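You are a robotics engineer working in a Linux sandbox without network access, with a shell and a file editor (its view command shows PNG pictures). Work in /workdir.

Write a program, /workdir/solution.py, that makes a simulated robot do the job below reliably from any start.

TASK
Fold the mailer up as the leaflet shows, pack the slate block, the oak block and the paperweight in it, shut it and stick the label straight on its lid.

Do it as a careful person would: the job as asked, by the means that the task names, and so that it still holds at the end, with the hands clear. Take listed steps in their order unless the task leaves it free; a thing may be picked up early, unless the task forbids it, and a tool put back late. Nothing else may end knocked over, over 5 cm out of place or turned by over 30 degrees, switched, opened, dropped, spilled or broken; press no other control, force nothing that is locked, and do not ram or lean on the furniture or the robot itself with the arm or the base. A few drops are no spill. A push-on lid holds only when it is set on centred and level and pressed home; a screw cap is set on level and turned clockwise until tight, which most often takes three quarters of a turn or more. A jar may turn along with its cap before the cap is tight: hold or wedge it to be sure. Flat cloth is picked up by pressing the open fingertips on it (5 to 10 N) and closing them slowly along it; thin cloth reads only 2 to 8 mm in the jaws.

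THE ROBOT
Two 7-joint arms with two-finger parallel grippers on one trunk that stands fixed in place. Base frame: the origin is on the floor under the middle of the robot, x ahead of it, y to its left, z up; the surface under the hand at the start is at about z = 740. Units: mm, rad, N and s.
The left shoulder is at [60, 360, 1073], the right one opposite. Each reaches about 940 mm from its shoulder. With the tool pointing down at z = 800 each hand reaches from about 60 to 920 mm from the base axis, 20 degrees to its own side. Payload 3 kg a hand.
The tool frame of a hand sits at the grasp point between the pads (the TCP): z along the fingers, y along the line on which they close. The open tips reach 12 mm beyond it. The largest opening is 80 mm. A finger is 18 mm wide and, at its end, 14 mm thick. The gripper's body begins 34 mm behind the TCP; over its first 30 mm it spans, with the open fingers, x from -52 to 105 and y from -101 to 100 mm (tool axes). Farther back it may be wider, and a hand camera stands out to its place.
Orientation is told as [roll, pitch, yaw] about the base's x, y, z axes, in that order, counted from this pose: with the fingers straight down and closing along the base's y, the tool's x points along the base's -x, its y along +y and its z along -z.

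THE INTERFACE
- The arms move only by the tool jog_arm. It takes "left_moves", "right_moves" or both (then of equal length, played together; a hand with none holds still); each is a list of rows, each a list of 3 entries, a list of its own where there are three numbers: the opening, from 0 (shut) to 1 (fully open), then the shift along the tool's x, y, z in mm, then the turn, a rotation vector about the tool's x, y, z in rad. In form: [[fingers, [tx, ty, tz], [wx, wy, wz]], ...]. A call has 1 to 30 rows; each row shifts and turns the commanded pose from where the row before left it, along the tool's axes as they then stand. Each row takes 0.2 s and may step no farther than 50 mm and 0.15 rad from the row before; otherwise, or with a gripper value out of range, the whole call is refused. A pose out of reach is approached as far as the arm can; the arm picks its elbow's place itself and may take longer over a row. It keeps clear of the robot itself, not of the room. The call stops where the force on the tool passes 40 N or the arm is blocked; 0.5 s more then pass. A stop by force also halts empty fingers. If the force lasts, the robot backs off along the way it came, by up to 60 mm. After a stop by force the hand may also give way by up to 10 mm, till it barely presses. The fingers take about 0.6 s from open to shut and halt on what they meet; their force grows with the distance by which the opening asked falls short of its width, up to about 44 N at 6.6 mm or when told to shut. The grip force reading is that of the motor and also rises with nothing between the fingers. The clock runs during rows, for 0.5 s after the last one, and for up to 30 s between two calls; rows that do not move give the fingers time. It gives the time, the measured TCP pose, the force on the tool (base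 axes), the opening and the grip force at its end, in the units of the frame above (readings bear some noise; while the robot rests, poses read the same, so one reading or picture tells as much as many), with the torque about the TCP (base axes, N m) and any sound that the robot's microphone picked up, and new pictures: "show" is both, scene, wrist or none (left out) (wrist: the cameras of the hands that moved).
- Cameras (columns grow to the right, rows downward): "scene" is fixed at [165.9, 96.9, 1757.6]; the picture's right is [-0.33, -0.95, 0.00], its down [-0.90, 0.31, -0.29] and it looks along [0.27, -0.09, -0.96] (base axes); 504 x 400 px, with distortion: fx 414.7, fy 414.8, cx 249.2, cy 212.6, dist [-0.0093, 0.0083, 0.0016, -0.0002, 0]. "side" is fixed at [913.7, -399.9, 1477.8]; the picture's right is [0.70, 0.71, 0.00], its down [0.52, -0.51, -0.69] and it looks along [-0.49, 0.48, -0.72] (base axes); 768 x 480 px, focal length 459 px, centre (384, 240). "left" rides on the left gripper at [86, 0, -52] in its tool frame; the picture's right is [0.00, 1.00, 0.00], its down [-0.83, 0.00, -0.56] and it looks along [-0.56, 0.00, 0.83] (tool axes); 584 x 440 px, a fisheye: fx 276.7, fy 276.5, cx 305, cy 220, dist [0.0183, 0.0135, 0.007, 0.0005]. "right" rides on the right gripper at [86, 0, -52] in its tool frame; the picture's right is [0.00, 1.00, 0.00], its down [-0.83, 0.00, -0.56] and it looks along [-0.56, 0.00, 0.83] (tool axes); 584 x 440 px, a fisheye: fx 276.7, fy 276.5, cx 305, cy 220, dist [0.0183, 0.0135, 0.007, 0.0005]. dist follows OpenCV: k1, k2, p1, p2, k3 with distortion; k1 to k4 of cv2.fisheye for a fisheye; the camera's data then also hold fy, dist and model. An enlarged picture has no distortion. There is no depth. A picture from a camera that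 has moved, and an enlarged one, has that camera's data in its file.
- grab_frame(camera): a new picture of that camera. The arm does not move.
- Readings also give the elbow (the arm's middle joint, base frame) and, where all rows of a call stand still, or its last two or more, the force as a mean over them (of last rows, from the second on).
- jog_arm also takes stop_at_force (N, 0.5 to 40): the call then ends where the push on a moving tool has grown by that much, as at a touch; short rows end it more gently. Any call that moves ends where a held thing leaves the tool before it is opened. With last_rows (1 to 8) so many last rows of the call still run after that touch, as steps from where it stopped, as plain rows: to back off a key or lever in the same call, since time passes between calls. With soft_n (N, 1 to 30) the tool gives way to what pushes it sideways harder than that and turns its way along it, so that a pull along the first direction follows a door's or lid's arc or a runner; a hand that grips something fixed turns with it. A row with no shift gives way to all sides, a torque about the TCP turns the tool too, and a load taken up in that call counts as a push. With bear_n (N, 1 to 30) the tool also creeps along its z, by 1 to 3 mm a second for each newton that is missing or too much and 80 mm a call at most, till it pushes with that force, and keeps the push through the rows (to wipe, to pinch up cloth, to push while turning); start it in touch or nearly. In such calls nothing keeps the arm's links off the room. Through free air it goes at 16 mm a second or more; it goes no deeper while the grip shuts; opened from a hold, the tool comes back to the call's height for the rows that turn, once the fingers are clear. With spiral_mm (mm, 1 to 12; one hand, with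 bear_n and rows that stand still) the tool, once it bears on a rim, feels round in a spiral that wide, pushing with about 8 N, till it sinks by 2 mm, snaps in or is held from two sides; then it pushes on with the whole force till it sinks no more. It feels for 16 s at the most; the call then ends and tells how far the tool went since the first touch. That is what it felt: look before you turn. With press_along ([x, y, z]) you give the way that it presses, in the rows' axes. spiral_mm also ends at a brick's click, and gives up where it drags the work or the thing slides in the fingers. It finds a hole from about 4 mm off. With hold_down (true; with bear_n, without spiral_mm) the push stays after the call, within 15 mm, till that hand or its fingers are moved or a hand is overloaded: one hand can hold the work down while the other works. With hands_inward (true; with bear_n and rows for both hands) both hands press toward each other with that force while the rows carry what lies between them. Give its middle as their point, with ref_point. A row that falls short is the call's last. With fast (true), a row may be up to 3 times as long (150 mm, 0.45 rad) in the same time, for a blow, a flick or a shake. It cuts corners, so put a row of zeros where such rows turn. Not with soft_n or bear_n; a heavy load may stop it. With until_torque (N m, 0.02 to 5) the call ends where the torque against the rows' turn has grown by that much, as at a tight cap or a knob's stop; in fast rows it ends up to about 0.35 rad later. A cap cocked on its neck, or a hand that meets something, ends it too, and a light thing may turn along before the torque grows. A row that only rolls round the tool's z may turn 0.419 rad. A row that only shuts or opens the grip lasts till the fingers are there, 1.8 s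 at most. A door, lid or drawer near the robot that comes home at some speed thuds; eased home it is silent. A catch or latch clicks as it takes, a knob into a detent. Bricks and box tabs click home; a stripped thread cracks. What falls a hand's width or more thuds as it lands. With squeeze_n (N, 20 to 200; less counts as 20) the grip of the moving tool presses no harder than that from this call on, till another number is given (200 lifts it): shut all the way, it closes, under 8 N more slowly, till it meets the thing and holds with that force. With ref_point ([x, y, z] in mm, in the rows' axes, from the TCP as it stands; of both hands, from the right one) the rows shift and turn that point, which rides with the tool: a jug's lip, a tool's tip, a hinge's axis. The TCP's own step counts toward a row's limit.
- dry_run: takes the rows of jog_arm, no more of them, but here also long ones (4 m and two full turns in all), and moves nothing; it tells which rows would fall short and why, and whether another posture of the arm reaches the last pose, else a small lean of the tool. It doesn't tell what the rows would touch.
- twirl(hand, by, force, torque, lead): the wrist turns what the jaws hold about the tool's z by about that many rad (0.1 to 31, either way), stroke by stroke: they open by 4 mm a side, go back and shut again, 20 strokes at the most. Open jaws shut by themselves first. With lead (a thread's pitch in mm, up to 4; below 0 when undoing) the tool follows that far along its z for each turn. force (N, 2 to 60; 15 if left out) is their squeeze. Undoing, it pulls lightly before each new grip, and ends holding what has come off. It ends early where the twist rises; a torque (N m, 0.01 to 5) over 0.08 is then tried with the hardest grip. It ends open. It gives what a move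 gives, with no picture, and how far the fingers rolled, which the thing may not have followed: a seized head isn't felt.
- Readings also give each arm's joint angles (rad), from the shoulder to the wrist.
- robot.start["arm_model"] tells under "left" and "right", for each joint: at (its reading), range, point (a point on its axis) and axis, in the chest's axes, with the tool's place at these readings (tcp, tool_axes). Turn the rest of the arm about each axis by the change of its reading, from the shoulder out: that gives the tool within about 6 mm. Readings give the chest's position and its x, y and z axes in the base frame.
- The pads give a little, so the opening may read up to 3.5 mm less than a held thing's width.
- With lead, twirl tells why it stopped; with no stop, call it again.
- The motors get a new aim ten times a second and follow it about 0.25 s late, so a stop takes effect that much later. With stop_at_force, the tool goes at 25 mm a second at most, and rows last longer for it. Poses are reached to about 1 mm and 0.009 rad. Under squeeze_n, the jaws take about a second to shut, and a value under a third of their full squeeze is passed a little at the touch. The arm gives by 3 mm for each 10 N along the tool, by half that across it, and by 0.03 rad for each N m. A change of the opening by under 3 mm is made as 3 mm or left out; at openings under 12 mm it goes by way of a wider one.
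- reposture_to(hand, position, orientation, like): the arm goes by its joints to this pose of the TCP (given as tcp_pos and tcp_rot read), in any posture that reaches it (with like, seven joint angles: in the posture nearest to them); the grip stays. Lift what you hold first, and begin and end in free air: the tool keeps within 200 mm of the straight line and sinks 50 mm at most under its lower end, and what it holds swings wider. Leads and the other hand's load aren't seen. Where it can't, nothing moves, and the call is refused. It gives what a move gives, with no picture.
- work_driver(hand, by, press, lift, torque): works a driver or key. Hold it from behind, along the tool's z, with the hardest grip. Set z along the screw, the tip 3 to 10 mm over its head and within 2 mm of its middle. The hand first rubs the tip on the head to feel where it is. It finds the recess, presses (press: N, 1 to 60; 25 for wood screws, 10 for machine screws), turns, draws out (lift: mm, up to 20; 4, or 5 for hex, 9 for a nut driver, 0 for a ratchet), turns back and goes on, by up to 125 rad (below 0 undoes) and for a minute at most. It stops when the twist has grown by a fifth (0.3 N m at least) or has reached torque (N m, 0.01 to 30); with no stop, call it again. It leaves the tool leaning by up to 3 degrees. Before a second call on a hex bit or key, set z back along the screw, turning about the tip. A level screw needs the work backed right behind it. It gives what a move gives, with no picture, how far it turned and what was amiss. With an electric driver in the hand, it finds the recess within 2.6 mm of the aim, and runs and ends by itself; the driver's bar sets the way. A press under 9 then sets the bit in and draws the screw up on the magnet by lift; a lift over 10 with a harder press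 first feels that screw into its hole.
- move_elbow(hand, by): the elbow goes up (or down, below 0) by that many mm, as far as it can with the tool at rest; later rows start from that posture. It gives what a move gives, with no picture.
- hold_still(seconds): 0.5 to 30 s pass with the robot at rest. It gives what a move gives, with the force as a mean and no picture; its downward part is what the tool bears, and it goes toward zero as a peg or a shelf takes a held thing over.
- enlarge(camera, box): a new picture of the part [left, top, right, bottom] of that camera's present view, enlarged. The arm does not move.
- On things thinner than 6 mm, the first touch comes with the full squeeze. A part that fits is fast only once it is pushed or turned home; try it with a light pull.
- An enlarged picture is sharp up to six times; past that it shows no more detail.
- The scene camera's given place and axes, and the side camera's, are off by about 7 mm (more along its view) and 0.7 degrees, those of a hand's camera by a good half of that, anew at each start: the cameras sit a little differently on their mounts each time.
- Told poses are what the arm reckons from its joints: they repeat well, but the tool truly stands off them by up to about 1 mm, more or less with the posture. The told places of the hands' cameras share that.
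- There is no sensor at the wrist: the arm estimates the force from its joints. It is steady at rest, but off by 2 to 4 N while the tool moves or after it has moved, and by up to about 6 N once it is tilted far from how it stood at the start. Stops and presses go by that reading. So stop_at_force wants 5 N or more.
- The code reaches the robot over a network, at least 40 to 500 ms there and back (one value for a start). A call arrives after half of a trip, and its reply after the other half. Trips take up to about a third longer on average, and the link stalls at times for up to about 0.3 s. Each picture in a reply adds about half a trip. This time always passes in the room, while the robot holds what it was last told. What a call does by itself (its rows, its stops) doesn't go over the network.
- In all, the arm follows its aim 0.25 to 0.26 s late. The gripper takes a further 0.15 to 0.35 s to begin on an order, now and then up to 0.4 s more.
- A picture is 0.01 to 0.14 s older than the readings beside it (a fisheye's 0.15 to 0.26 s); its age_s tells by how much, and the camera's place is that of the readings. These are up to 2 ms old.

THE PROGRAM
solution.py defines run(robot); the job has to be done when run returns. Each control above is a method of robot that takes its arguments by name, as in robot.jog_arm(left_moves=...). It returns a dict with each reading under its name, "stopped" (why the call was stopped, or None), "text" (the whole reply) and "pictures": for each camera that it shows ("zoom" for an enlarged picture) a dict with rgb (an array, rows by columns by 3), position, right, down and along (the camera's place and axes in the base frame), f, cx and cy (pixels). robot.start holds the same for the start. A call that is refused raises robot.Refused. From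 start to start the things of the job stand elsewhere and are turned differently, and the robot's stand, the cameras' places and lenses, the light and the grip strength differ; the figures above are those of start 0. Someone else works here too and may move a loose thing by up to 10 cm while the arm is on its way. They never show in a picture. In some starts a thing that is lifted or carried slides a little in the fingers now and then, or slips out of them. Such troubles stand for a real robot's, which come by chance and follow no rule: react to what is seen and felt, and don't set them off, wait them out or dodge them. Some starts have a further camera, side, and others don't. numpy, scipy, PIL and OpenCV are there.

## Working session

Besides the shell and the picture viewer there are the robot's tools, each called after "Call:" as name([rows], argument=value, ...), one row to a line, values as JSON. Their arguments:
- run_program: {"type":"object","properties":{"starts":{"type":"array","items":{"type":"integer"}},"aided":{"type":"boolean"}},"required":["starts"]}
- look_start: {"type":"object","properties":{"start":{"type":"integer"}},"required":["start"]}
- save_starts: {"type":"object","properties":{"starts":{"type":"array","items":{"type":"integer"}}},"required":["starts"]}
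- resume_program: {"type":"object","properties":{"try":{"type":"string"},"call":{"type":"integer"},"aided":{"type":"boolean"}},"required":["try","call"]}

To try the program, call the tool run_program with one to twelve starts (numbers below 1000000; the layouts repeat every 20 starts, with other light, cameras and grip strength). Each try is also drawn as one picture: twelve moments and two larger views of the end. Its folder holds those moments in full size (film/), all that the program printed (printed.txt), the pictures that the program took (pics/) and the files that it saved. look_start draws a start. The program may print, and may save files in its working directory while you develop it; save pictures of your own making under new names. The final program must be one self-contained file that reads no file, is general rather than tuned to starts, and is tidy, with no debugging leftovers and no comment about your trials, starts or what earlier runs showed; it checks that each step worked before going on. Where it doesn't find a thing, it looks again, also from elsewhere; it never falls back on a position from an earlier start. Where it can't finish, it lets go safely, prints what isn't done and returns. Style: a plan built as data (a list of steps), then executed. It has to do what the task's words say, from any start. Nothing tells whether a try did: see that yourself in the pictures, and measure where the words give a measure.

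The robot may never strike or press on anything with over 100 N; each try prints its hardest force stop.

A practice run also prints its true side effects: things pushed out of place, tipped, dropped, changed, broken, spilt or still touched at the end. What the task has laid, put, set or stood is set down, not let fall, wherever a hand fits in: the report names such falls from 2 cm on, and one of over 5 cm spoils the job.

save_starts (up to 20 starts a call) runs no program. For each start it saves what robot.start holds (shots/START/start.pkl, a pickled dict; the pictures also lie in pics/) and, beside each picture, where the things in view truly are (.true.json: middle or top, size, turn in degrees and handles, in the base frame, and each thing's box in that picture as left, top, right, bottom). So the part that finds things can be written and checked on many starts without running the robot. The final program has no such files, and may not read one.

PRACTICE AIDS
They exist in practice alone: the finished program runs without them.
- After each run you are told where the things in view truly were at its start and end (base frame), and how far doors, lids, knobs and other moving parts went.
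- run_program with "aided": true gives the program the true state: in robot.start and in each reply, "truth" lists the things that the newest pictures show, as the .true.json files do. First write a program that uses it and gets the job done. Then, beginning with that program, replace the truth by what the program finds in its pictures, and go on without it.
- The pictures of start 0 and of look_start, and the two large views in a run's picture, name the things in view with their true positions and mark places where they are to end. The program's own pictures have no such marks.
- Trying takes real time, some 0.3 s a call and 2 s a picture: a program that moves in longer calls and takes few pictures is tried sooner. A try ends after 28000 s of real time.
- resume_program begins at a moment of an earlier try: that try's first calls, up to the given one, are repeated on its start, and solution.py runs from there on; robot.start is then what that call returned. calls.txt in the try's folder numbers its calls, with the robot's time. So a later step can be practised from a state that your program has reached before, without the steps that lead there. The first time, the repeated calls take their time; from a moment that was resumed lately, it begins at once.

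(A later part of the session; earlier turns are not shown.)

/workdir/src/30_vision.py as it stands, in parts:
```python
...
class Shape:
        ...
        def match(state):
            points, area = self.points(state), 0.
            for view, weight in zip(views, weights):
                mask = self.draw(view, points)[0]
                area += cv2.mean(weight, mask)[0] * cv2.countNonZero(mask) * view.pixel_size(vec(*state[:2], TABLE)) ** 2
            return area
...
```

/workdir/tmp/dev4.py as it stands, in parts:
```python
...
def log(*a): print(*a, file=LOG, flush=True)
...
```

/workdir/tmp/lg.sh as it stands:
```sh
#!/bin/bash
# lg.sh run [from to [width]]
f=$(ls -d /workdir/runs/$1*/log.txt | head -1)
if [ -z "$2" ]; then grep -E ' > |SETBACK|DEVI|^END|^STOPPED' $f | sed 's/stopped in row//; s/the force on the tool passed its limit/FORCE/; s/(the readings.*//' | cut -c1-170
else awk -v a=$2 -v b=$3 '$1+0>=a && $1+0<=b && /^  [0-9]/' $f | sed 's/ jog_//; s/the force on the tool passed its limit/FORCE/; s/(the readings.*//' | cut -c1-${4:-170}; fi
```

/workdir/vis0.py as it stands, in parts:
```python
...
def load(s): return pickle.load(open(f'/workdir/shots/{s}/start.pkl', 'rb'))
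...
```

```bash
cd /workdir; cat > tmp/rolls.py <<'E'
import sys,re,glob
for f in sorted(sum([glob.glob(f'runs/{p}*/log.txt') for p in sys.argv[2:]],[])):
    on=False
    for l in open(f):
        if ' > ' in l:
            on = sys.argv[1] in l
            if on: print(f.split('/')[1], l.split('[')[0][:40])
            n=0
        elif on and re.match(r'\s+\d+ \d+C ',l):
            n+=1
            if n>12: continue
            p=l.split()
            ang=re.search(r'\[([^\]]*)\]',l).group(1)
            ang=' '.join(sorted(a for a in ang.split() if a[1] in 'IT' or a[0]=='F'))
            w=re.search(r'([lr]\[[^\]]*\]w\d+@\[[^\]]*\])',l)
            print('    ',p[0],ang,w.group(1) if w else 'wait','CLICK' if 'click' in l else '')
        elif on and 'SETBACK' in l: print(l[:60])
E
python3 tmp/rolls.py 'roll the right' 090_start122 090_start123 090_start124 090_start127 090_start128 090_start130 090_start133 090_start134 089_start100 089_start109
```

```text
089_start100 295 t=532 (473,69,-90) 
     306 F=83 rI=110 rT=70 r[-1,-1,-3]w9@[90.5,-18.5,41.5] 
     307 F=83 rI=108 rT=70 r[4,1,-10]w12@[89.7,-19.0,37.9] 
     308 F=83 rI=108 rT=72 r[4,2,-10]w9@[90.3,-19.7,37.9] 
     309 F=83 rI=108 rT=72 r[6,3,-13]w9@[90.2,-19.7,37.9] 
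     310 F=83 rI=108 rT=72 r[5,4,-17]w9@[90.1,-19.6,37.9] 
     311 F=83 rI=108 rT=72 r[5,4,-20]w9@[90.0,-19.6,37.8] 
     312 F=83 rI=103 rT=77 r[6,5,-24]w9@[89.8,-19.8,37.5] 
     313 F=83 rI=91 r[4,3,-20]w12@[88.8,-19.3,35.9] CLICK
     314 F=87 rI=89 wait 
     315 F=88 rI=89 r[0,-1,3]w12@[90.5,-21.3,40.4] 
089_start109 310 t=639 (477,142,-77) 
     324 F=83 rI=111 rT=69 r[-3,0,-5]w9@[90.8,-24.0,41.6] 
     325 F=83 rI=104 rT=71 r[3,4,-11]w13@[89.2,-23.3,37.9] 
     326 F=83 rI=112 rT=68 r[0,5,-11]w9@[90.8,-23.7,38.0] 
     327 F=83 rI=112 rT=68 r[1,6,-15]w9@[90.7,-23.6,37.9] 
     328 F=83 rI=111 rT=69 r[0,5,-16]w9@[90.7,-23.6,37.9] 
     329 F=83 rI=111 rT=69 r[2,6,-21]w9@[90.6,-23.5,37.8] 
     330 F=83 rI=109 rT=71 r[3,7,-22]w9@[91.5,-23.6,37.6] 
     331 F=83 rI=104 rT=76 r[4,8,-25]w9@[91.1,-23.4,37.2] 
     332 F=83 rI=92 r[3,5,-21]w12@[89.9,-24.3,35.7] CLICK
     333 F=87 rI=89 wait 
     334 F=88 rI=89 r[0,0,2]w12@[90.1,-24.9,40.1] 
090_start122 217 t=442 (446,70,-89) 
     232 F=83 rI=102 rT=72 r[-1,-4,-5]w13@[88.3,-19.9,42.0] 
     233 F=83 rI=98 rT=73 r[-1,-3,1]w18@[87.0,-21.3,41.3] 
     234 F=83 rI=111 rT=69 r[2,0,-5]w9@[89.4,-20.8,40.4] 
     235 F=83 rI=102 rT=72 r[1,0,-12]w14@[88.4,-20.8,37.1] 
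     236 F=83 rI=110 rT=69 r[-2,1,-11]w10@[89.7,-20.9,37.6] 
     237 F=83 rI=108 rT=72 r[1,2,-16]w9@[89.8,-20.9,37.5] 
     238 F=83 rI=107 rT=74 r[2,3,-18]w9@[89.8,-20.8,37.3] 
     239 F=83 rI=103 rT=77 r[0,3,-20]w9@[89.7,-20.6,36.6] 
     240 F=85 rI=99 rT=81 r[1,4,-23]w9@[89.7,-20.5,36.2] CLICK
     241 F=88 rI=88 r[4,-1,-23]w12@[88.4,-20.3,34.9] 
     242 F=88 rI=88 wait 
     243 F=88 rI=88 r[-2,-1,0]w12@[90.8,-21.5,40.5] 
090_start123 261 t=508 (473,170,-78) 
     275 F=81 rI=111 rT=69 r[1,2,-5]w9@[89.8,-19.6,41.8] 
     276 F=81 rI=106 rT=70 r[1,3,-11]w13@[89.2,-19.6,37.8] 
     277 F=81 rI=110 rT=70 r[2,2,-11]w9@[89.6,-20.2,37.9] 
     278 F=81 rI=110 rT=70 r[2,3,-13]w9@[89.9,-20.1,37.8] 
     279 F=81 rI=110 rT=70 r[3,4,-18]w9@[89.8,-20.1,37.8] 
     280 F=81 rI=110 rT=70 r[4,5,-20]w9@[89.7,-20.0,37.7] 
     281 F=81 rI=110 rT=70 r[5,7,-24]w9@[90.6,-20.2,37.7] 
     282 F=82 rI=101 rT=79 r[3,4,-20]w11@[88.9,-19.4,36.6] 
     283 F=82 rI=99 rT=80 r[3,5,-23]w12@[89.7,-19.6,36.4] CLICK
     284 F=83 rI=90 wait 
     285 F=88 rI=90 r[-1,1,2]w11@[89.5,-22.7,40.5] 
090_start124 261 t=501 (474,69,-90) 
     273 F=83 rI=110 rT=70 r[-1,0,-7]w9@[90.8,-16.6,41.6] 
     274 F=83 rI=107 rT=70 r[3,2,-15]w12@[90.4,-17.5,38.0] 
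     275 F=83 rI=108 rT=72 r[2,3,-15]w9@[90.9,-17.3,38.1] 
     276 F=83 rI=108 rT=72 r[4,4,-18]w9@[90.8,-17.2,38.1] 
     277 F=83 rI=108 rT=72 r[5,5,-23]w9@[90.7,-17.1,38.0] 
     278 F=83 rI=106 rT=75 r[5,6,-25]w9@[90.6,-17.1,37.7] 
     279 F=83 rI=101 rT=79 r[6,6,-27]w9@[90.5,-17.7,37.1] 
     280 F=88 rI=87 r[3,3,-26]w12@[89.6,-17.5,35.9] CLICK
     281 F=88 rI=87 wait 
     282 F=88 rI=87 r[-1,2,-1]w11@[90.9,-18.7,40.7] 
090_start127 259 t=550 (527,41,-89) 
     271 F=83 rI=110 rT=70 r[-2,-3,-3]w9@[90.0,-16.4,41.7] 
     272 F=83 rI=102 rT=72 r[3,0,-10]w14@[87.4,-16.9,37.8] 
     273 F=83 rI=110 rT=70 r[0,2,-12]w9@[89.5,-16.6,38.1] 
     274 F=83 rI=110 rT=70 r[2,3,-15]w9@[89.3,-16.6,38.1] 
     275 F=83 rI=107 rT=73 r[3,4,-19]w9@[89.2,-16.5,37.8] 
     276 F=83 rI=103 rT=77 r[4,2,-20]w9@[89.4,-17.2,37.3] 
     277 F=84 rI=99 rT=81 r[4,4,-24]w9@[89.2,-17.1,36.9] CLICK
     278 F=88 rI=87 r[3,3,-20]w12@[88.2,-17.0,35.5] 
     279 F=88 rI=87 wait 
     280 F=88 rI=87 r[-2,-2,1]w12@[88.5,-20.9,41.0] 
090_start128 230 t=448 (549,79,-91) 
     243 F=83 rI=110 rT=70 r[1,2,-7]w9@[90.1,-21.3,42.1] 
     244 F=83 rI=109 rT=69 r[3,3,-12]w12@[89.6,-22.3,37.8] 
     245 F=83 rI=108 rT=72 r[3,3,-13]w9@[90.1,-22.1,37.8] 
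     246 F=83 rI=109 rT=72 r[4,6,-15]w9@[89.9,-22.0,37.8] 
     247 F=83 rI=108 rT=72 r[3,5,-18]w9@[90.0,-23.0,37.7] 
     248 F=83 rI=103 rT=78 r[4,5,-20]w9@[89.8,-22.8,37.1] 
     249 F=85 rI=100 rT=80 r[5,5,-22]w9@[89.7,-22.7,36.8] CLICK
     250 F=88 rI=88 r[4,4,-20]w12@[89.0,-22.6,35.6] 
     251 F=88 rI=88 wait 
     252 F=88 rI=88 r[0,0,-1]w12@[89.8,-24.1,40.6] 
090_start130 221 t=411 (475,69,-90) 
     232 F=82 rI=110 rT=70 r[2,2,-6]w9@[90.3,-14.5,42.2] 
     233 F=82 rI=109 rT=70 r[2,1,-9]w12@[90.3,-16.2,37.8] 
     234 F=82 rI=108 rT=72 r[2,1,-12]w9@[90.4,-16.5,37.8] 
     235 F=82 rI=108 rT=72 r[2,4,-15]w9@[90.4,-16.5,37.8] 
     236 F=82 rI=108 rT=72 r[4,2,-18]w9@[90.4,-16.4,37.8] 
     237 F=82 rI=107 rT=73 r[4,3,-21]w9@[90.3,-16.4,37.7] 
     238 F=82 rI=102 rT=78 r[4,4,-25]w9@[90.3,-16.2,36.8] 
     239 F=83 rI=92 r[3,1,-19]w12@[88.9,-16.1,35.7] CLICK
     240 F=88 rI=89 wait 
     241 F=88 rI=89 r[-2,1,0]w12@[91.2,-19.1,40.8] 
090_start133 284 t=571 (508,120,-90) 
     297 F=82 rI=110 rT=70 r[1,2,-6]w9@[90.6,-22.5,41.9] 
     298 F=82 rI=107 rT=70 r[2,3,-10]w12@[88.7,-22.5,37.9] 
     299 F=82 rI=109 rT=72 r[4,6,-13]w9@[90.6,-22.9,37.9] 
     300 F=82 rI=109 rT=72 r[3,6,-14]w9@[90.4,-22.9,37.9] 
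     301 F=82 rI=108 rT=72 r[4,6,-18]w9@[90.4,-22.9,37.9] 
     302 F=82 rI=108 rT=72 r[4,7,-20]w9@[90.3,-22.8,37.8] 
     303 F=82 rI=104 rT=76 r[5,9,-23]w9@[90.2,-22.9,37.2] 
     304 F=82 rI=100 rT=80 r[6,10,-26]w9@[90.1,-22.8,36.7] CLICK
     305 F=88 rI=88 r[5,4,-24]w12@[89.2,-22.8,35.5] 
     306 F=88 rI=88 wait 
     307 F=88 rI=88 r[0,1,0]w11@[90.5,-24.0,41.0] 
090_start134 223 t=436 (537,121,-89) 
     236 F=83 rI=110 rT=70 r[2,1,-2]w9@[90.2,-19.5,41.7] 
     237 F=83 rI=102 rT=72 r[6,1,-9]w14@[87.6,-21.5,38.4] 
     238 F=83 rI=105 rT=70 r[3,2,-9]w12@[88.1,-21.3,38.4] 
     239 F=83 rI=107 rT=70 r[2,0,1]w12@[89.1,-21.3,41.4] 
     240 F=83 rI=102 rT=68 r[1,0,1]w18@[86.9,-21.6,41.3] 
     241 F=83 rI=111 rT=69 r[0,-2,1]w9@[89.6,-21.7,39.9] 
     242 F=83 rI=103 rT=71 r[2,0,-9]w14@[88.1,-21.4,38.3] 
     243 F=83 rI=106 rT=70 r[2,2,-9]w12@[88.5,-21.4,38.2] 
     244 F=83 rI=107 rT=70 r[1,-1,3]w12@[87.9,-21.1,41.8] 
     245 F=83 rI=102 rT=68 r[2,1,3]w18@[86.3,-21.2,41.5] 
     246 F=83 rI=112 rT=68 r[0,0,-2]w9@[89.9,-20.3,40.4] 
     247 F=83 rI=102 rT=72 r[4,0,-10]w14@[87.7,-21.9,38.2] 
```

```bash
cd /workdir; sed -n '120,200p' tmp/dev4.py; ls -t tmp/*.py | head -20; cat tmp/vb.py tmp/v5.py
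```

```text
tmp/rolls.py
tmp/p1.py
tmp/b1.py
tmp/v5.py
tmp/model.py
tmp/vb.py
tmp/e.py
tmp/e50.py
tmp/t2.py
tmp/fake3.py
tmp/dev4.py
tmp/v6.py
tmp/t1.py
tmp/v1.py
tmp/v4.py
tmp/v2.py
tmp/v3.py
tmp/layouts.py
tmp/x2.py
tmp/vt.py
"""bench for runs made with dev4"""
exec(open('/workdir/tmp/vt.py').read())
src=open('/workdir/tmp/dev4.py').read(); exec(src[src.index('def plain'):src.index('_views, _interpret')])
def pl(p): return f'({p.x:.0f},{p.y:.0f},{wrapped(p.yaw):.0f})' if p else None
RUNS4=[r.split('/')[-2] for r in sorted(glob.glob('/workdir/runs/*/looks.pkl')) if r.split('/')[-2][:3]>='085' and r.split('/')[-2][:3] not in ('086','087')]
def views_of(L,i):
    out=[]; j=i
    while len(out)<L[i].get('count',1):
        out+=mkviews(L[j],L[i]['errors'] if j<i and j>3 else next(l['errors'] for l in L[max(j,4):]+L[-1:]) if j<=3 else L[j]['errors']); j-=1
    return out
"""replays the looks of runs: python3 tmp/v5.py part parts [prefix]"""
exec(open('/workdir/tmp/vb.py').read())
part,parts=map(int,sys.argv[1:3])
for r in [r for r in RUNS4 if r.startswith(tuple(sys.argv[3:]) or '')][part::parts]:
    L=rec.looks(r); out=[]; n=0
    for i,l in enumerate(L):
        if 'likely' not in l or not all(p['file'] for p in l['pics'].values()): continue
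        a,b=unplain(l['likely']),unplain(l['other']); n+=1
        try: w=interpret(views_of(L,i),a,b,True)
        except Setback as e: out.append(f'{i}:{e}'); continue
        if 'mailer' not in l['things']: continue
        M=tplace(l,'mailer')
        if M.distance(w.mailer)>3.5 or abs(M.turn_to(w.mailer))>2: out.append(f'{i}:mailer{pl(w.mailer)}{pl(M)}')
        if a.feeder is NOWHERE and 'label' in l['things'] and (w.feeder.distance(tplace(l,'label'))>6 or abs(w.feeder.turn_to(tplace(l,'label')))>4): out.append(f'{i}:feeder{pl(w.feeder)}{pl(tplace(l,"label"))}')
        for name in BLOCKS:
            if name not in l['things']: continue
            T=tplace(l,name); inside=(abs(M.local(T.origin)[:2])<(90,50)).all()
            if name in w.blocks and (w.blocks[name].distance(T)>7 or abs(w.blocks[name].turn_to(T,180))>8) or name not in w.blocks and not inside: out.append(f'{i}:{name[0]}{pl(w.blocks.get(name))}{pl(T)}')
    print(r,n,' '.join(out),flush=True)
```

```bash
cd /workdir; cat src/30_vision.py
```

```text
# ================================================================ pictures

CAMERAS = ('scene', *HANDS)


def ramp(values, low, high):
    return np.clip((values - low) / (high - low), 0, 1)


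def closed(image, size):
    """The image with its dips filled where they are narrower than `size` pixels."""
    return cv2.morphologyEx(image, cv2.MORPH_CLOSE, np.ones((2 * round(size / 2) + 1,) * 2, np.uint8))


class View:
    """A picture, its camera, and which of its pixels are free of the robot."""

    def __init__(self, camera, picture, balls, opening, error):
        self.camera, self.rgb = camera, np.float32(picture['rgb'])
        self.told = vec(*picture['position']), np.array([picture[axis] for axis in ('right', 'down', 'along')]).T
        self.focal, self.centre = vec(picture['f'], picture.get('fy', picture['f'])), vec(picture['cx'], picture['cy'])
        self.fisheye = 'fish' in str(picture.get('model'))
        self.dist = np.zeros(5) if picture.get('dist') is None else vec(*picture['dist'])
        self.correct(error)
        self.free = np.ones(self.rgb.shape[:2], np.uint8)
        if camera in HANDS:
            down, right = np.indices(self.free.shape) - self.centre[::-1, None, None]
            self.free[(down > 165) | (down > 66) & (abs(right) > 1.1 * opening) | (np.hypot(down, right) > 290)] = 0
        for ball, pixel in zip(balls, self.project(balls[:, :3])):
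            ray = ball[:3] - self.position
            if ray @ self.axes[:, 2] > 40:
                depth = .8 * np.linalg.norm(ray) if self.fisheye else ray @ self.axes[:, 2]
                cv2.circle(self.free, tuple(map(int, pixel)), int(self.focal[0] * (ball[3] + 16) / depth), 0, -1)
        self.find_clues()

    def correct(self, error):
        """`error` is the camera's shift (mm) and turn (degrees) from its told place, in its own axes."""
        position, axes = self.told
        self.position, self.axes = position + axes @ error[:3], axes @ Rotation.from_rotvec(error[3:], degrees=True).as_matrix()

    def project(self, points):
        """The pixels of these points; far outside the picture for those that lie behind the camera."""
        local = (np.asarray(points) - self.position) @ self.axes
        plane, k = local[..., :2] / np.maximum(local[..., 2:], 1e-3), self.dist
        squared = (plane ** 2).sum(-1, keepdims=True) + 1e-12
        if self.fisheye:
            angle = np.arctan(np.sqrt(squared))
            plane = plane * angle * np.polyval([*k[::-1], 1], angle ** 2) / np.sqrt(squared)
        else:
            tangential, near = vec(k[3], k[2]), np.minimum(squared, 1.2)
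            plane = plane * (np.polyval([k[4], k[1], k[0], 1], near) + 2 * np.clip(plane @ tangential, -1, 1)[..., None]) + near * tangential
        return np.clip(plane * self.focal + self.centre, -2000, 2000)

    def pixel_size(self, points):
        return np.linalg.norm(points - self.position, axis=-1) / self.focal[0]

    def sample(self, image, points, outside=0.):
        return at_pixels(image, self.project(points), outside)

    def where_free(self, image, points):
        """The image's values at these points, and NaN where they are hidden."""
        return self.sample(np.where(self.free.reshape(self.free.shape + (1,) * (image.ndim - 2)), image, np.nan), points, np.nan)

    def table_white(self):
        """The colour of the brighter part of the table's middle or, where that is out of sight, of the picture."""
        colours = self.where_free(self.rgb, level_grid(np.arange(460, 760, 8.), np.arange(-240, 520, 8.), 0)).reshape(-1, 3)
        colours = colours[np.isfinite(colours[:, 0])]
        if len(colours) < 400:
            colours = self.rgb[self.free > 0]
        return np.median(colours[colours[:, 0] >= np.percentile(colours[:, 0], 55)], 0)

    def find_clues(self):
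        """Scales the colours so that the table is white, and works out the signs of the things."""
        linear = (self.rgb + 8) / np.float32(self.table_white() + 8)
        red, green, blue = cv2.split(linear)
        grey, size = linear.mean(2), 1.3 * (self.position[2] - TABLE) / self.focal[0]
        self.greenness, warmth = np.log(green / np.maximum(red, blue)), np.log(red / blue)
        is_green, is_warm, shade = ramp(self.greenness, .06, .2), ramp(closed(warmth, 8 / size), .15, .36), -np.log(grey)
        lit = np.log(closed(cv2.blur(grey, (5, 5)), 85 / size))
        self.pattern, self.pallor = closed(warmth, 14 / size) - warmth, np.where(is_green < .3, np.log(blue), np.nan)
        self.clues = {'green': Clue(is_green, green - np.maximum(red, blue), .03),
                      'warm': Clue(is_warm * (1 - is_green), closed(red - blue, 8 / size), .08),
                      'dark': Clue(ramp(closed((shade + lit) * (1 - is_green), 8 / size), .22, .5) * (1 - is_warm),
                                   closed(-grey, 8 / size), .08),
                      'black': Clue(ramp(shade, .45, .8) * (1 - is_green), -grey, .08),
                      'white': Clue(1 - ramp(shade, .3, .6), closed(grey, 5 / size), .1)}


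# For each pixel: how likely it shows a thing, a value that falls across the thing's outline, and the least fall that counts.
Clue = namedtuple('Clue', 'likely value least')


def at_pixels(image, pixels, outside=0.):
    grid = np.float32(pixels if pixels.ndim == 3 else pixels[None])
    values = cv2.remap(np.float32(image), grid, None, cv2.INTER_LINEAR, borderValue=(outside,) * 3)
    return values if pixels.ndim == 3 else values[0]


# ================================================================ fitting shapes to pictures

class Shape:
    """Flat faces on parts that are hinged to each other. Its state is x, y, yaw and the angle of each hinge."""

    def __init__(self, clue, faces, hinges=(), spacing=10):
        """faces: (part, corners anticlockwise as seen from outside); hinges: (parent part, pivot, axis) for the parts after the first."""
        outlines = [along_outline(corners, spacing) for _, corners in faces]
        counts = np.array([len(outline) for outline in outlines])
        self.clue, self.hinges, self.local = clue, hinges, np.vstack(outlines)
        self.part, self.face = np.repeat([part for part, _ in faces], counts), np.repeat(np.arange(len(faces)), counts)
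        self.faces = np.split(np.arange(counts.sum()), np.cumsum(counts)[:-1])
        self.next = np.concatenate([np.roll(indices, -1) for indices in self.faces])
        self.axes = np.array([Z] + [axis for _, _, axis in hinges])

    def points(self, state):
        turns = Rotation.from_rotvec(self.axes * state[2:, None], degrees=True).as_matrix()
        R, t = [turns[0]], [vec(*state[:2], TABLE)]
        for (parent, pivot, _), turn in zip(self.hinges, turns[1:]):
            R.append(R[parent] @ turn)
            t.append(t[parent] + R[parent] @ pivot - R[-1] @ pivot)
        return np.einsum('nij,nj->ni', np.array(R)[self.part], self.local) + np.array(t)[self.part]

    def draw(self, view, points):
        """The silhouette, the pixels of the points, and which of them are on faces turned to the camera."""
        pixels, mask = view.project(points), np.zeros_like(view.free)
        after = pixels[self.next]
        facing = np.bincount(self.face, pixels[:, 1] * after[:, 0] - pixels[:, 0] * after[:, 1]) > 0
        for face in np.flatnonzero(facing):
            cv2.fillPoly(mask, [np.int32(8 * pixels[self.faces[face]])], 1, shift=3)
        return mask, pixels, facing[self.face]

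    def matcher(self, views):
        """A function of the state: by how much area (mm²) the silhouettes cover the thing rather than anything else."""
        weights = [(2 * view.clues[self.clue].likely - 1) * view.free for view in views]

        def match(state):
            points, area = self.points(state), 0.
            for view, weight in zip(views, weights):
                mask = self.draw(view, points)[0]
                area += cv2.mean(weight, mask)[0] * cv2.countNonZero(mask) * view.pixel_size(vec(*state[:2], TABLE)) ** 2
            return area
        return match

    def sureness(self, views, state):
        """The share of the silhouette that shows the thing, times the share of its outline that lies on edges, in the two
        best of the views in which neither the robot nor the mailer hides it."""
        shares = []
        for view in views:
            mask, (found, _, _, tested) = self.draw(view, self.points(state))[0] * view.free, self.edges(view, state, 2)
            if tested > 4 and (self.clue == 'green' or cv2.mean(view.clues['green'].likely, mask)[0] < .3):
                shares.append(cv2.mean(view.clues[self.clue].likely, mask)[0] * len(found) / (tested + 4))
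        return np.mean(sorted(shares)[-2:] or 0)

    def edges(self, view, state, reach):
        """Looks across the silhouette, up to `reach` mm: for which points an edge is found, at which pixels,
        its normals, and how many points were in sight."""
        points, clue = self.points(state), view.clues[self.clue]
        mask, pixels, facing = self.draw(view, points)
        middle, along = (pixels + pixels[self.next]) / 2, pixels[self.next] - pixels
        length = np.linalg.norm(along, axis=1, keepdims=True) + 1e-9
        normal = along[:, ::-1] * (-1, 1) / length
        span = max(2., reach / view.pixel_size(vec(*state[:2], TABLE)))
        steps = np.arange(-span - 1.5, span + 1.6, .5)
        across = middle[:, None] + normal[:, None] * steps[:, None]
        covered = at_pixels(mask, across)
        found = np.flatnonzero(facing & (length[:, 0] > 1.5) & (at_pixels(view.free, across).min(1) > .99)
                               & (covered[:, (steps > 2) & (steps < 6)].max(1) < .5) & (covered[:, (steps < -1) & (steps > -3)].min(1) > .5))
        if not len(found):
            return found, middle[found], normal[found], 0
        profile = sum(at_pixels(clue.value, across[found] + shift * along[found, None]) for shift in (-.33, 0, .33)) / 3
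        falls, places = profile[:, :-6] - profile[:, 6:], steps[3:-3]
        peak = np.argmax(falls * (1 - .5 * (places / span) ** 2), 1)
        near = np.maximum(falls - falls[np.arange(len(found)), peak, None] / 2, 0) * (abs(places - places[peak, None]) < 2.1)
        offset, sharp = near @ places / (near.sum(1) + 1e-9), falls[np.arange(len(found)), peak] > clue.least
        return found[sharp], (middle[found] + normal[found] * offset[:, None])[sharp], normal[found[sharp]], len(found)

    def fit(self, views, state, expected, spread, reaches=(9, 5, 3), cameras=None):
        """The state whose outline lies best on the edges in the pictures, with `spread` as the doubt about the expected one.
        `cameras` holds the cameras' errors if those are to be fitted too."""
        def misses(unknowns):
            points = self.points(unknowns[:len(state)])
            middles, out = (points + points[self.next]) / 2, [(unknowns - prior) / doubt]
            for view, (found, pixels, normals, _) in zip(views, edges):
                if cameras:
                    cameras[view.camera] = unknowns[len(state):].reshape(-1, 6)[CAMERAS.index(view.camera)]
                    view.correct(cameras[view.camera])
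                miss = ((view.project(middles[found]) - pixels) * normals).sum(1)
                out.append(np.sign(miss) * np.sqrt(np.log1p(miss ** 2)) / 1.2)
            return np.concatenate(out)

        unknowns, prior, doubt = state, expected, spread
        if cameras:
            unknowns, prior = np.concatenate([state, *[cameras[camera] for camera in CAMERAS]]), np.r_[expected, np.zeros(18)]
            doubt = np.r_[spread, np.repeat([6, .6, 3, .3, 3, .3], 3)]
        for reach in reaches:
            edges = [self.edges(view, unknowns[:len(state)], reach) for view in views]
            unknowns = unknowns + least_squares(lambda change: misses(unknowns + change), 0 * unknowns, x_scale='jac', max_nfev=8, ftol=1e-3).x
            misses(unknowns)
        return unknowns[:len(state)]


def without(views, *things):
    """These views with the things, each a shape and its place, blotted out."""
    views = [copy(view) for view in views]
    for view, (shape, place) in product(views, things):
        view.free = view.free * (cv2.dilate(shape.draw(view, shape.points(state_of(place)))[0], np.ones((7, 7), np.uint8)) == 0)
    return views


def climb(match, state, steps):
    """Tries steps {index: size} up and down, then shorter ones, for as long as the match gets better."""
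    best = match(state)
    for share in (1, .35, .12):
        for _ in range(8):
            before = best
            for (index, size), sign in product(steps.items(), (1, -1)):
                other = state + sign * share * size * (np.arange(len(state)) == index)
                value = match(other)
                if value > best:
                    state, best = other, value
            if best == before:
                break
    return best, state


def best_of(results):
    return max(results, key=lambda result: result[0])


def box_shape(clue, lower, upper):
    foot = rectangle(*np.subtract(upper, lower)[:2]) + np.add(lower, upper)[:2] / 2
    sides = [[(*a, lower[2]), (*b, lower[2]), (*b, upper[2]), (*a, upper[2])] for a, b in zip(foot, np.roll(foot, -1, 0))]
    return Shape(clue, [(0, corners) for corners in [[(*corner, upper[2]) for corner in foot], *sides]], spacing=8)


def mailer_shape():
    names, faces = list(PANELS), []
    for part, (_, _, _, outline) in enumerate(PANELS.values()):
        corners = outline if cv2.contourArea(np.float32(outline), True) > 0 else outline[::-1]
        faces += [(part, [(*corner, BOARD) for corner in corners]), (part, [(*corner, 0) for corner in corners[::-1]])]
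    return Shape('green', faces, [(names.index(parent), vec(*point, BOARD / 2), axis) for parent, point, axis, _ in list(PANELS.values())[1:]])


def state_of(place, angles=None):
    return vec(place.x, place.y, place.yaw, *[angles[name] for name in HINGES if angles])


HINGES = list(PANELS)[1:]
MAILER = mailer_shape()
BLOCK_SHAPES = {name: box_shape('dark' if name == 'slate block' else 'warm', *block_box(name, None)[1:]) for name in BLOCKS}
FEEDER = box_shape('black', (-60, -18, 0), (60, 100, FEEDER_TOP))
LABEL, LID_LABEL = (Shape('white', [(0, np.c_[rectangle(LABEL_WIDTH, LABEL_LENGTH), np.full(4, z)])], spacing=6) for z in (FEEDER_TOP, 69))
LEAFLET = Shape('green', [(0, [rot(X, -LEAFLET_LEAN) @ (x, 0, z) for x, z in rectangle(420, 310) + (0, 150)])], spacing=30)
```

```bash
cd /workdir; for s in 122 123 124 127 128 130 133; do echo "=== $s"; tmp/lg.sh 090_start$s | grep -B1 -A1 -E 'SETBACK|DEVI' | cut -c1-170; done; echo; tmp/lg.sh 090_start134 330 340 230; grep -A8 '^329 ' runs/090_start134/log.txt | cut -c1-200 | head -8; echo; tmp/lg.sh 089_start109 58 68 200
```

```text
=== 122
=== 123
131 t=252 (459,94,-90) [F=82] > raise the back wall  1,l,r m=20 (1r 1s)
   DEVIATES 159 reposture_to left from [0.05, 0.1, 0.27, 2.53, 0.36, 0.64, -0.79] model [0.3, 0.01, -0.12, 2.68, 0.76, 0.51, -2.07] real [-0.08, 0.0, 0.26, 2.68, 0.74, 0.
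178 t=343 (453,96,-91) [F=82 B=79 L=3] > slide the mailer (475,170,-78) -1,l m=25 (29r 12s)
--
418 t=831 (519,130,-78) [F=89 B=89 rI=90 lI=90] > pack the slate block  r,0,140.0 m=13 (47r 6s)
   SETBACK call 427 step 8M: the jaws lost what they held
443 t=877 (519,130,-78) [F=89 B=89 rI=90 lI=90] > pack the slate block  r,0,140.0 m=11 (47r 5s)
=== 124
85 t=170 (358,77,-73) [F=82] > move the slate block aside ['(580,-220,0)'] r,0,60.0 m=24 (8r 6s)
   SETBACK call 92 step 6C: the right jaws shut to 0 mm
101 t=200 (358,78,-73) [F=82] > move the paperweight aside ['(705,-195,0)'] r,180,60.0 m=24 (8r 6s)
--
624 t=1233 (448,33,-86) [F=89 B=89 L=91 K=90 rI=90 rLw=88 lI=90 lLw=88] > lay the label on  1,r,l,18,0,25 m=19 (1r 1s)
   SETBACK call 635 step 10C: the label stayed on the feeder
644 t=1266 (448,33,-86) [F=89 B=89 L=91 K=90 rI=90 rLw=88 lI=90 lLw=88] > lay the label on  1,r,l,18,0,45 m=19 (120r 5s)
   SETBACK call 648 step 2C: the label is not where it was
657 t=1290 (448,33,-86) [F=89 B=89 L=91 K=90 rI=90 rLw=88 lI=90 lLw=88] > lay the label on  1,r,l,18,0,45 m=19 (1r 1s)
   SETBACK call 665 step 7C: the left jaws shut to 9 mm
674 t=1321 (448,33,-86) [F=89 B=89 L=91 K=90 rI=90 rLw=88 lI=90 lLw=88] > lay the label on  1,r,l,18,-22,25 m=19 (120r 6s)
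   SETBACK call 678 step 2C: the label is not where it was
687 t=1345 (448,33,-86) [F=89 B=89 L=91 K=90 rI=90 rLw=88 lI=90 lLw=88] > lay the label on  1,r,l,18,-22,25 m=19 (1r 1s)
=== 127
=== 128
374 t=727 (491,25,-90) [F=89 B=89 rI=90 lI=90] > pack the slate block  r,0,60.0 m=16 (177r 11s)
   DEVIATES 383 jog_arm right from [0.06, 0.92, 0.12, 1.39, -0.12, 0.85, -2.94] model [-0.71, 0.22, 1.07, 2.66, -0.49, 0.42, -5.48] real [-1.02, 1.42, 1.35, 2.03, -1.53, 
   SETBACK call 383 step 10M: a pose was out of reach
398 t=777 (491,26,-90) [F=89 B=89 rI=90 lI=90] > pack the slate block  r,180,60.0 m=15 (58r 9s)
=== 130
393 t=749 (476,69,-90) [F=89 B=89 rI=90 lI=90] > pack the paperweight  r,180,60.0 m=13 (30r 6s)
   SETBACK call 400 step 6C: the right jaws shut to 0 mm
409 t=783 (476,69,-90) [F=89 B=89 rI=90 lI=90] > pack the paperweight  r,180,140.0 m=11 (30r 6s)
=== 133
440 t=876 (511,120,-90) [F=89 B=89 rI=90 lI=90] > pack the slate block  r,180,60.0 m=15 (343r 30s)
   SETBACK look 23: the slate block is not to be seen
   SETBACK look 24: the slate block is not to be seen
475 t=970 (511,120,-90) [F=89 B=89 rI=90 lI=90] > pack the oak block  r,180,140.0 m=5 (33r 7s)
   SETBACK look 27: the oak block is not to be seen
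   SETBACK look 28: the oak block is not to be seen
515 t=1057 (511,120,-90) [F=89 B=89 rI=90 lI=90] > pack the paperweight  r,0,60.0 m=8 (30r 7s)
   SETBACK look 31: the paperweight is not to be seen
   SETBACK look 32: the paperweight is not to be seen
554 t=1143 (511,119,-90) [F=89 B=89 rI=90 lI=90] > crease the tuck  1,r,l m=25 (16r 5s)

  330 1R repo t=645 [rI=88 F=89] m[461, 81, 741],-78,0 l[0,-3,-3]w80 r[0,1,2]w80
  331 1R t=647 [rI=88 F=89 B=88] m[461, 81, 741],-78,0 l[0,-1,-2]w80 r[1,1,2]w50@[74.3,-66.0,95.6]
  332 2M t=649 [F=89 rI=88 B=88 lFe=95] m[461, 81, 741],-78,0 l[0,-2,-2]w80 r[1,1,3]w50@[53.2,-50.2,49.5]
  333 3M t=650 [F=89 rI=88 B=88 lFe=95] m[462, 81, 742],-78,0 l[0,-2,-1]w80 r[2,1,3]w3@[53.1,-51.1,49.7]
  334 6M t=652 [F=89 rI=88 B=88 lFe=95] m[459, 80, 799],-78,20 l[0,-1,-1]w80 r[-1,1,3]w3@[53.2,-65.0,87.0]
  335 7R repo t=654 [F=89 rI=88 B=88 lFe=95] m[459, 80, 799],-78,20 l[-1,-1,-2]w80 r[0,1,3]w3
  336 7R t=657 [F=89 rI=88 B=88] m[459, 80, 799],-78,20 l[-1,-2,-2]w80@[-235.5,-18.3,50.2] r[0,2,2]w3
  337 7R t=658 [F=89 rI=88 B=88] m[459, 80, 799],-78,20 l[0,-2,-1]w80@[-235.3,-18.4,50.5] r[0,2,2]w3
  338 7R t=660 [F=89 rI=88 B=88] m[459, 80, 799],-78,20 l[-2,-2,0]w80@[-274.5,-19.2,96.6] r[0,2,2]w3
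  339 7R t=662 [F=89 rI=88 B=88 lFe=95] m[459, 80, 799],-78,20 l[0,-2,-1]w80@[-275.9,-18.0,300.5] r[-2,0,4]w3
  340 0M t=664 [F=89 rI=88 B=88 lFe=95] m[462, 81, 742],-78,0 l[-1,-2,-2]w80 r[1,3,3]w3@[53.2,-51.9,50.5]
329 t=639 (462,81,-78) [F=89 B=89 rI=90 lFe=87 lBe=87] > raise the left side  -1,r,l m=11 (4r 1s)
       hands vs boxes [78, 185, 159, 311, 3, 129, 437]
  330 1R repo t=645 [rI=88 F=89] m[461, 81, 741],-78,0 l[0,-3,-3]w80 r[0,1,2]w80
  331 1R jog_ t=647 [rI=88 F=89 B=88] m[461, 81, 741],-78,0 l[0,-1,-2]w80 r[1,1,2]w50@[74.3,-66.0,95.6]
  332 2M jog_ t=649 [F=89 rI=88 B=88 lFe=95] m[461, 81, 741],-78,0 l[0,-2,-2]w80 r[1,1,3]w50@[53.2,-50.2,49.5]
  333 3M jog_ t=650 [F=89 rI=88 B=88 lFe=95] m[462, 81, 742],-78,0 l[0,-2,-1]w80 r[2,1,3]w3@[53.1,-51.1,49.7]
  334 6M jog_ t=652 [F=89 rI=88 B=88 lFe=95] m[459, 80, 799],-78,20 l[0,-1,-1]w80 r[-1,1,3]w3@[53.2,-65.0,87.0]
  335 7R repo t=654 [F=89 rI=88 B=88 lFe=95] m[459, 80, 799],-78,20 l[-1,-1,-2]w80 r[0,1,3]w3

  58 2R repo t=129 [F=15] m[356, 194, 742],-97,0 l[0,-2,0]w80 r[1,0,1]w80
  59 2R t=131 [F=15] m[356, 194, 742],-97,0 l[0,-2,0]w80 r[2,0,0]w80@[123.1,-119.3,21.6]
  60 3T t=133 [F=15] m[356, 194, 741],-97,0 l[0,-2,-1]w80@[-41.1,34.3,18.1] r[2,0,0]w80
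  61 4P t=134 [F=15] m[356, 194, 741],-97,0 l[4,-3,-19]w80@[-41.1,34.3,17.8] r[2,0,1]w80
  62 4P t=135 [F=15] m[356, 194, 741],-97,0 l[2,-2,-18]w80@[-41.1,34.3,17.8] r[2,0,1]w80
  63 5M t=137 [F=15] m[357, 194, 741],-97,0 l[2,-2,-18]w80 r[4,0,0]w80@[123.5,-106.5,17.7]
  64 6M t=139 [F=32] m[357, 194, 742],-97,1 l[1,-2,-18]w80 r[5,0,2]w80@[123.2,-98.0,38.5]
  65 7M t=141 [F=59] m[357, 194, 743],-97,1 l[1,-2,-19]w80 r[4,1,2]w80@[123.2,-75.2,61.9]
  66 8M t=144 [F=71] m[390, 192, 742],-89,0 l[-2,0,-1]w80 r[-1,-2,0]w80@[116.5,-75.8,69.1]
  67 8M t=145 [F=70] m[390, 192, 742],-89,0 l[-1,0,-1]w80@[-38.4,7.0,18.2] r[0,-1,0]w80
  68 8M t=147 [F=57] m[402, 193, 742],-87,0 l[0,1,0]w80@[-32.9,28.7,68.7] r[-1,-1,0]w80
```

```bash
cd /workdir; awk '/^624 /,/^7[2-9][0-9] t=/' runs/090_start124/log.txt | sed 's/ jog_//; s/\[[^]]*=[^]]*\] //' | cut -c1-150 | grep -v ' repo ' | head -75; python3 - <<'E'
import json,glob
d=json.load(open(glob.glob('/workdir/shots/14/*/*left*.true.json')[0] if glob.glob('/workdir/shots/14/*/*left*.true.json') else glob.glob('/workdir/shots/14/*left*.true.json')[0]))
t=d['things'] if isinstance(d,dict) else d
for x in t:
    if 'label' in x['name']: print(x)
E
```

```text
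624 t=1233 (448,33,-86) > lay the label on  1,r,l,18,0,25 m=19 (1r 1s)
  627 1R t=1242 m[448, 32, 741],-86,0 l[1,0,0]w61@[-374.4,107.3,156.9] r[-1,2,1]w80
   label_under 32 (567,389,-122) -> (566,388,-122) (566,387,-122)
  629 3M t=1244 m[448, 32, 741],-86,0 l[1,0,1]w61@[-368.1,113.7,116.4] r[0,2,1]w80
  630 4M t=1246 m[448, 32, 741],-86,0 l[2,0,1]w61@[-355.6,131.1,81.1] r[0,2,0]w80
  631 5M t=1249 m[448, 32, 741],-86,0 l[1,0,0]w29@[-356.4,129.4,102.3] r[0,1,0]w80
  632 6M t=1250 m[448, 32, 741],-86,0 l[1,0,0]w0@[-356.5,129.2,102.3] r[0,1,0]w80
  633 8M t=1254 m[448, 32, 741],-86,0 l[1,0,1]w0@[-347.7,142.0,156.5] r[0,1,0]w80
  634 9M t=1256 m[448, 32, 741],-86,0 l[0,0,1]w0@[-355.6,131.3,222.0] r[0,1,0]w80
   label_under 33 (566,388,-122) -> (584,376,-122) (583,376,-122)
   SETBACK call 635 step 10C: the label stayed on the feeder
  636 10C t=1257 m[448, 32, 741],-86,0 l[0,0,2]w8@[-355.3,131.6,221.8] r[0,1,0]w80
  637 10C t=1259 m[448, 32, 741],-86,0 l[1,-1,0]w8@[-371.9,109.4,275.7] r[-1,2,1]w80
  638 10C t=1260 m[448, 32, 741],-86,0 l[2,0,2]w8@[-372.0,109.6,299.3] r[0,2,0]w80
  641 1R t=1266 m[448, 32, 741],-86,0 l[1,0,0]w80@[-288.6,2.1,319.9] r[-1,2,2]w80
   look 34 {} feeder (567,389,-122) filled 91 label None {'s': '(436,84,4)', 'o': '(439,45,-176)', 'p': '(445,-4,-176)', 'l': '(583,376,-122)'}
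644 t=1266 (448,33,-86) > lay the label on  1,r,l,18,0,45 m=19 (120r 5s)
  647 1R t=1279 m[448, 32, 741],-86,0 l[0,0,1]w61@[-373.9,106.9,156.3] r[0,2,1]w80
   label_under 35 (567,389,-122) -> (583,377,-122) (583,376,-122)
   SETBACK call 648 step 2C: the label is not where it was
  649 2C t=1280 m[448, 32, 741],-86,0 l[0,0,1]w69@[-374.0,106.8,156.2] r[-1,2,2]w80
  650 2C t=1282 m[448, 32, 741],-86,0 l[1,0,2]w69@[-389.9,84.6,209.2] r[-1,2,1]w80
  651 2C t=1284 m[448, 32, 741],-86,0 l[0,0,1]w69@[-390.0,84.9,299.5] r[0,2,1]w80
  654 1R t=1290 m[448, 32, 741],-86,0 l[1,0,0]w80@[-288.3,1.7,319.9] r[-1,1,1]w80
   look 36 {} feeder (567,389,-122) filled 89 label None {'s': '(436,84,4)', 'o': '(439,45,-176)', 'p': '(445,-4,-176)', 'l': '(583,376,-122)'}
657 t=1290 (448,33,-86) > lay the label on  1,r,l,18,0,45 m=19 (1r 1s)
  660 1R t=1300 m[448, 32, 741],-86,0 l[1,0,0]w61@[-373.6,107.5,156.8] r[-2,2,2]w80
   label_under 37 (567,389,-122) -> (583,377,-122) (583,376,-122)
  662 3M t=1302 m[448, 32, 741],-86,0 l[2,0,0]w61@[-356.1,129.8,116.8] r[-1,2,2]w80
  663 4M t=1304 m[448, 32, 741],-86,0 l[1,0,1]w61@[-343.0,147.4,81.1] r[-1,2,2]w80
  664 5M t=1307 m[448, 32, 741],-86,0 l[7,-4,7]w31@[-346.7,143.1,99.2] r[-1,2,2]w80
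  665 6M t=1308 m[448, 32, 741],-86,0 l[9,-5,0]w9@[-346.9,142.7,102.1] r[-1,2,2]w80
   SETBACK call 665 step 7C: the left jaws shut to 9 mm
  666 7C t=1310 m[448, 32, 741],-86,0 l[0,0,0]w17@[-347.7,141.5,101.2] r[-1,2,2]w80
  667 7C t=1312 m[448, 32, 741],-86,0 l[1,1,0]w17@[-360.8,122.9,155.2] r[-1,2,2]w80
  668 7C t=1314 m[448, 32, 741],-86,0 l[1,1,2]w17@[-361.5,122.9,300.4] r[-1,2,1]w80
  671 1R t=1321 m[448, 32, 741],-86,0 l[1,0,1]w80@[-289.0,1.9,319.9] r[0,1,0]w80
   look 38 {} feeder (567,389,-122) filled 86 label None {'s': '(436,84,4)', 'o': '(439,45,-176)', 'p': '(445,-4,-176)', 'l': '(589,372,-122)'}
674 t=1321 (448,33,-86) > lay the label on  1,r,l,18,-22,25 m=19 (120r 6s)
  677 1R t=1335 m[448, 32, 741],-86,0 l[0,0,1]w61@[-374.0,107.3,155.9] r[-1,1,0]w80
   label_under 39 (567,389,-122) -> (589,372,-122) (589,372,-122)
   SETBACK call 678 step 2C: the label is not where it was
  679 2C t=1336 m[448, 32, 741],-86,0 l[0,0,1]w69@[-373.9,107.3,156.0] r[-1,1,0]w80
  680 2C t=1338 m[448, 32, 741],-86,0 l[1,0,2]w69@[-371.5,73.3,205.0] r[-1,2,0]w80
  681 2C t=1340 m[448, 32, 741],-86,0 l[1,0,0]w69@[-371.4,73.6,299.8] r[-1,1,0]w80
  684 1R t=1345 m[448, 32, 741],-86,0 l[2,0,0]w80@[-288.7,1.7,320.0] r[-2,2,0]w80
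   look 40 {} feeder (574,385,-122) filled 93 label None {'s': '(436,84,4)', 'o': '(439,45,-176)', 'p': '(445,-4,-176)', 'l': '(589,372,-122)'}
687 t=1345 (448,33,-86) > lay the label on  1,r,l,18,-22,25 m=19 (1r 1s)
  690 1R t=1356 m[448, 32, 741],-86,0 l[1,0,1]w61@[-369.8,113.8,155.9] r[-2,3,0]w80
   label_under 41 (574,385,-122) -> (583,376,-122) (589,372,-122)
  692 3M t=1357 m[448, 32, 741],-86,0 l[2,0,0]w61@[-355.2,129.3,115.9] r[-2,2,0]w80
  693 4M t=1359 m[448, 32, 741],-86,0 l[2,0,1]w61@[-343.0,147.3,81.1] r[-2,3,0]w80
  694 5M t=1363 m[448, 32, 741],-86,0 l[2,0,0]w30@[-344.5,145.5,101.8] r[-2,3,0]w80
  695 6M t=1364 m[448, 32, 741],-86,0 l[6,0,-5]w0@[-344.9,144.5,103.0] r[-2,3,0]w80
  696 8M t=1367 m[448, 32, 741],-86,0 l[2,0,0]w0@[-335.3,158.4,157.1] r[-2,3,0]w80
  697 9M t=1369 m[448, 32, 741],-86,0 l[1,0,1]w0@[-342.8,148.2,221.5] r[-1,3,0]w80
   label_under 42 (583,376,-122) -> None (588,374,-122)
  702 13R t=1378 m[448, 32, 741],-86,0 l[2,0,1]w0@[14.2,-11.1,161.6] r[-1,2,0]w80
  703 14M t=1382 m[447, 32, 741],-86,0 l[2,0,2]w0@[14.0,-32.2,92.1] r[-1,2,1]w80
  705 15R t=1388 m[447, 31, 741],-86,0 l[2,0,2]w0 r[0,0,0]w16@[29.8,60.2,112.0]
  706 16M t=1389 m[447, 31, 741],-86,0 l[3,0,2]w0 r[0,0,0]w16@[16.9,34.7,91.4]
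  707 17T t=1391 m[447, 31, 741],-86,0 l[2,0,2]w0 r[-1,0,-1]w16@[16.8,34.9,85.9]
  708 18P t=1392 m[447, 31, 741],-86,0 l[1,1,4]w0 r[0,1,-7]w16@[16.5,35.3,85.4]
  709 18P t=1392 m[447, 31, 741],-86,0 l[3,0,2]w0 r[-1,-1,-8]w16@[16.5,35.4,85.5]
  710 20M t=1393 m[446, 31, 741],-86,0 l[2,0,2]w16@[13.7,-25.7,98.1] r[0,1,-10]w16
  711 21M t=1397 m[446, 31, 741],-86,0 l[1,0,0]w16@[14.4,-57.5,98.6] r[0,0,-10]w16
  712 22M t=1399 m[446, 31, 741],-86,0 l[2,1,1]w16@[46.9,-120.9,157.6] r[0,1,-10]w16
  713 23M t=1401 m[446, 31, 741],-86,0 l[3,1,1]w16 r[-1,1,1]w16@[17.3,35.6,100.5]
  714 24M t=1403 m[446, 31, 741],-86,0 l[3,1,1]w16 r[-2,1,0]w16@[54.8,111.2,171.0]
  715 27R t=1404 m[446, 31, 741],-86,0 l[2,1,2]w16@[47.0,-120.1,299.9] r[-2,1,0]w16
  719 27R t=1412 m[446, 31, 741],-86,0 l[0,0,1]w80@[-289.0,4.5,320.0] r[-2,1,0]w16
  720 28R t=1413 m[446, 31, 741],-86,0 l[1,0,1]w80 r[-1,0,1]w16@[55.1,111.7,300.3]
  722 28R t=1418 m[446, 31, 741],-86,0 l[0,1,0]w80 r[-1,2,1]w80@[319.1,-38.7,320.2]
   look 43 {} feeder (574,385,-122) filled 4087 label (450,18,-87) {'s': '(434,83,4)', 'o': '(437,44,-176)', 'p': '(443,-4,-177)', 'l': '(451,17,-87)'
725 t=1418 (446,32,-87) > press the label down  l,-90 m=25 (1r 0s)
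{'name': 'label', 'centre': [430.0, 490.0, 815.0], 'size': [60.0, 85.0, 0.0], 'yaw': -124.0, 'tilt': 0, 'foot_top_z': [814.0, 816.0], 'box': [374, -61, 488, 52]}
{'name': 'label feeder', 'centre': [463.0, 468.0, 777.0], 'size': [120.0, 118.0, 75.0], 'yaw': -124.0, 'tilt': 0, 'foot_top_z': [740.0, 815.0], 'box': [324, -57, 490, 102]}
```

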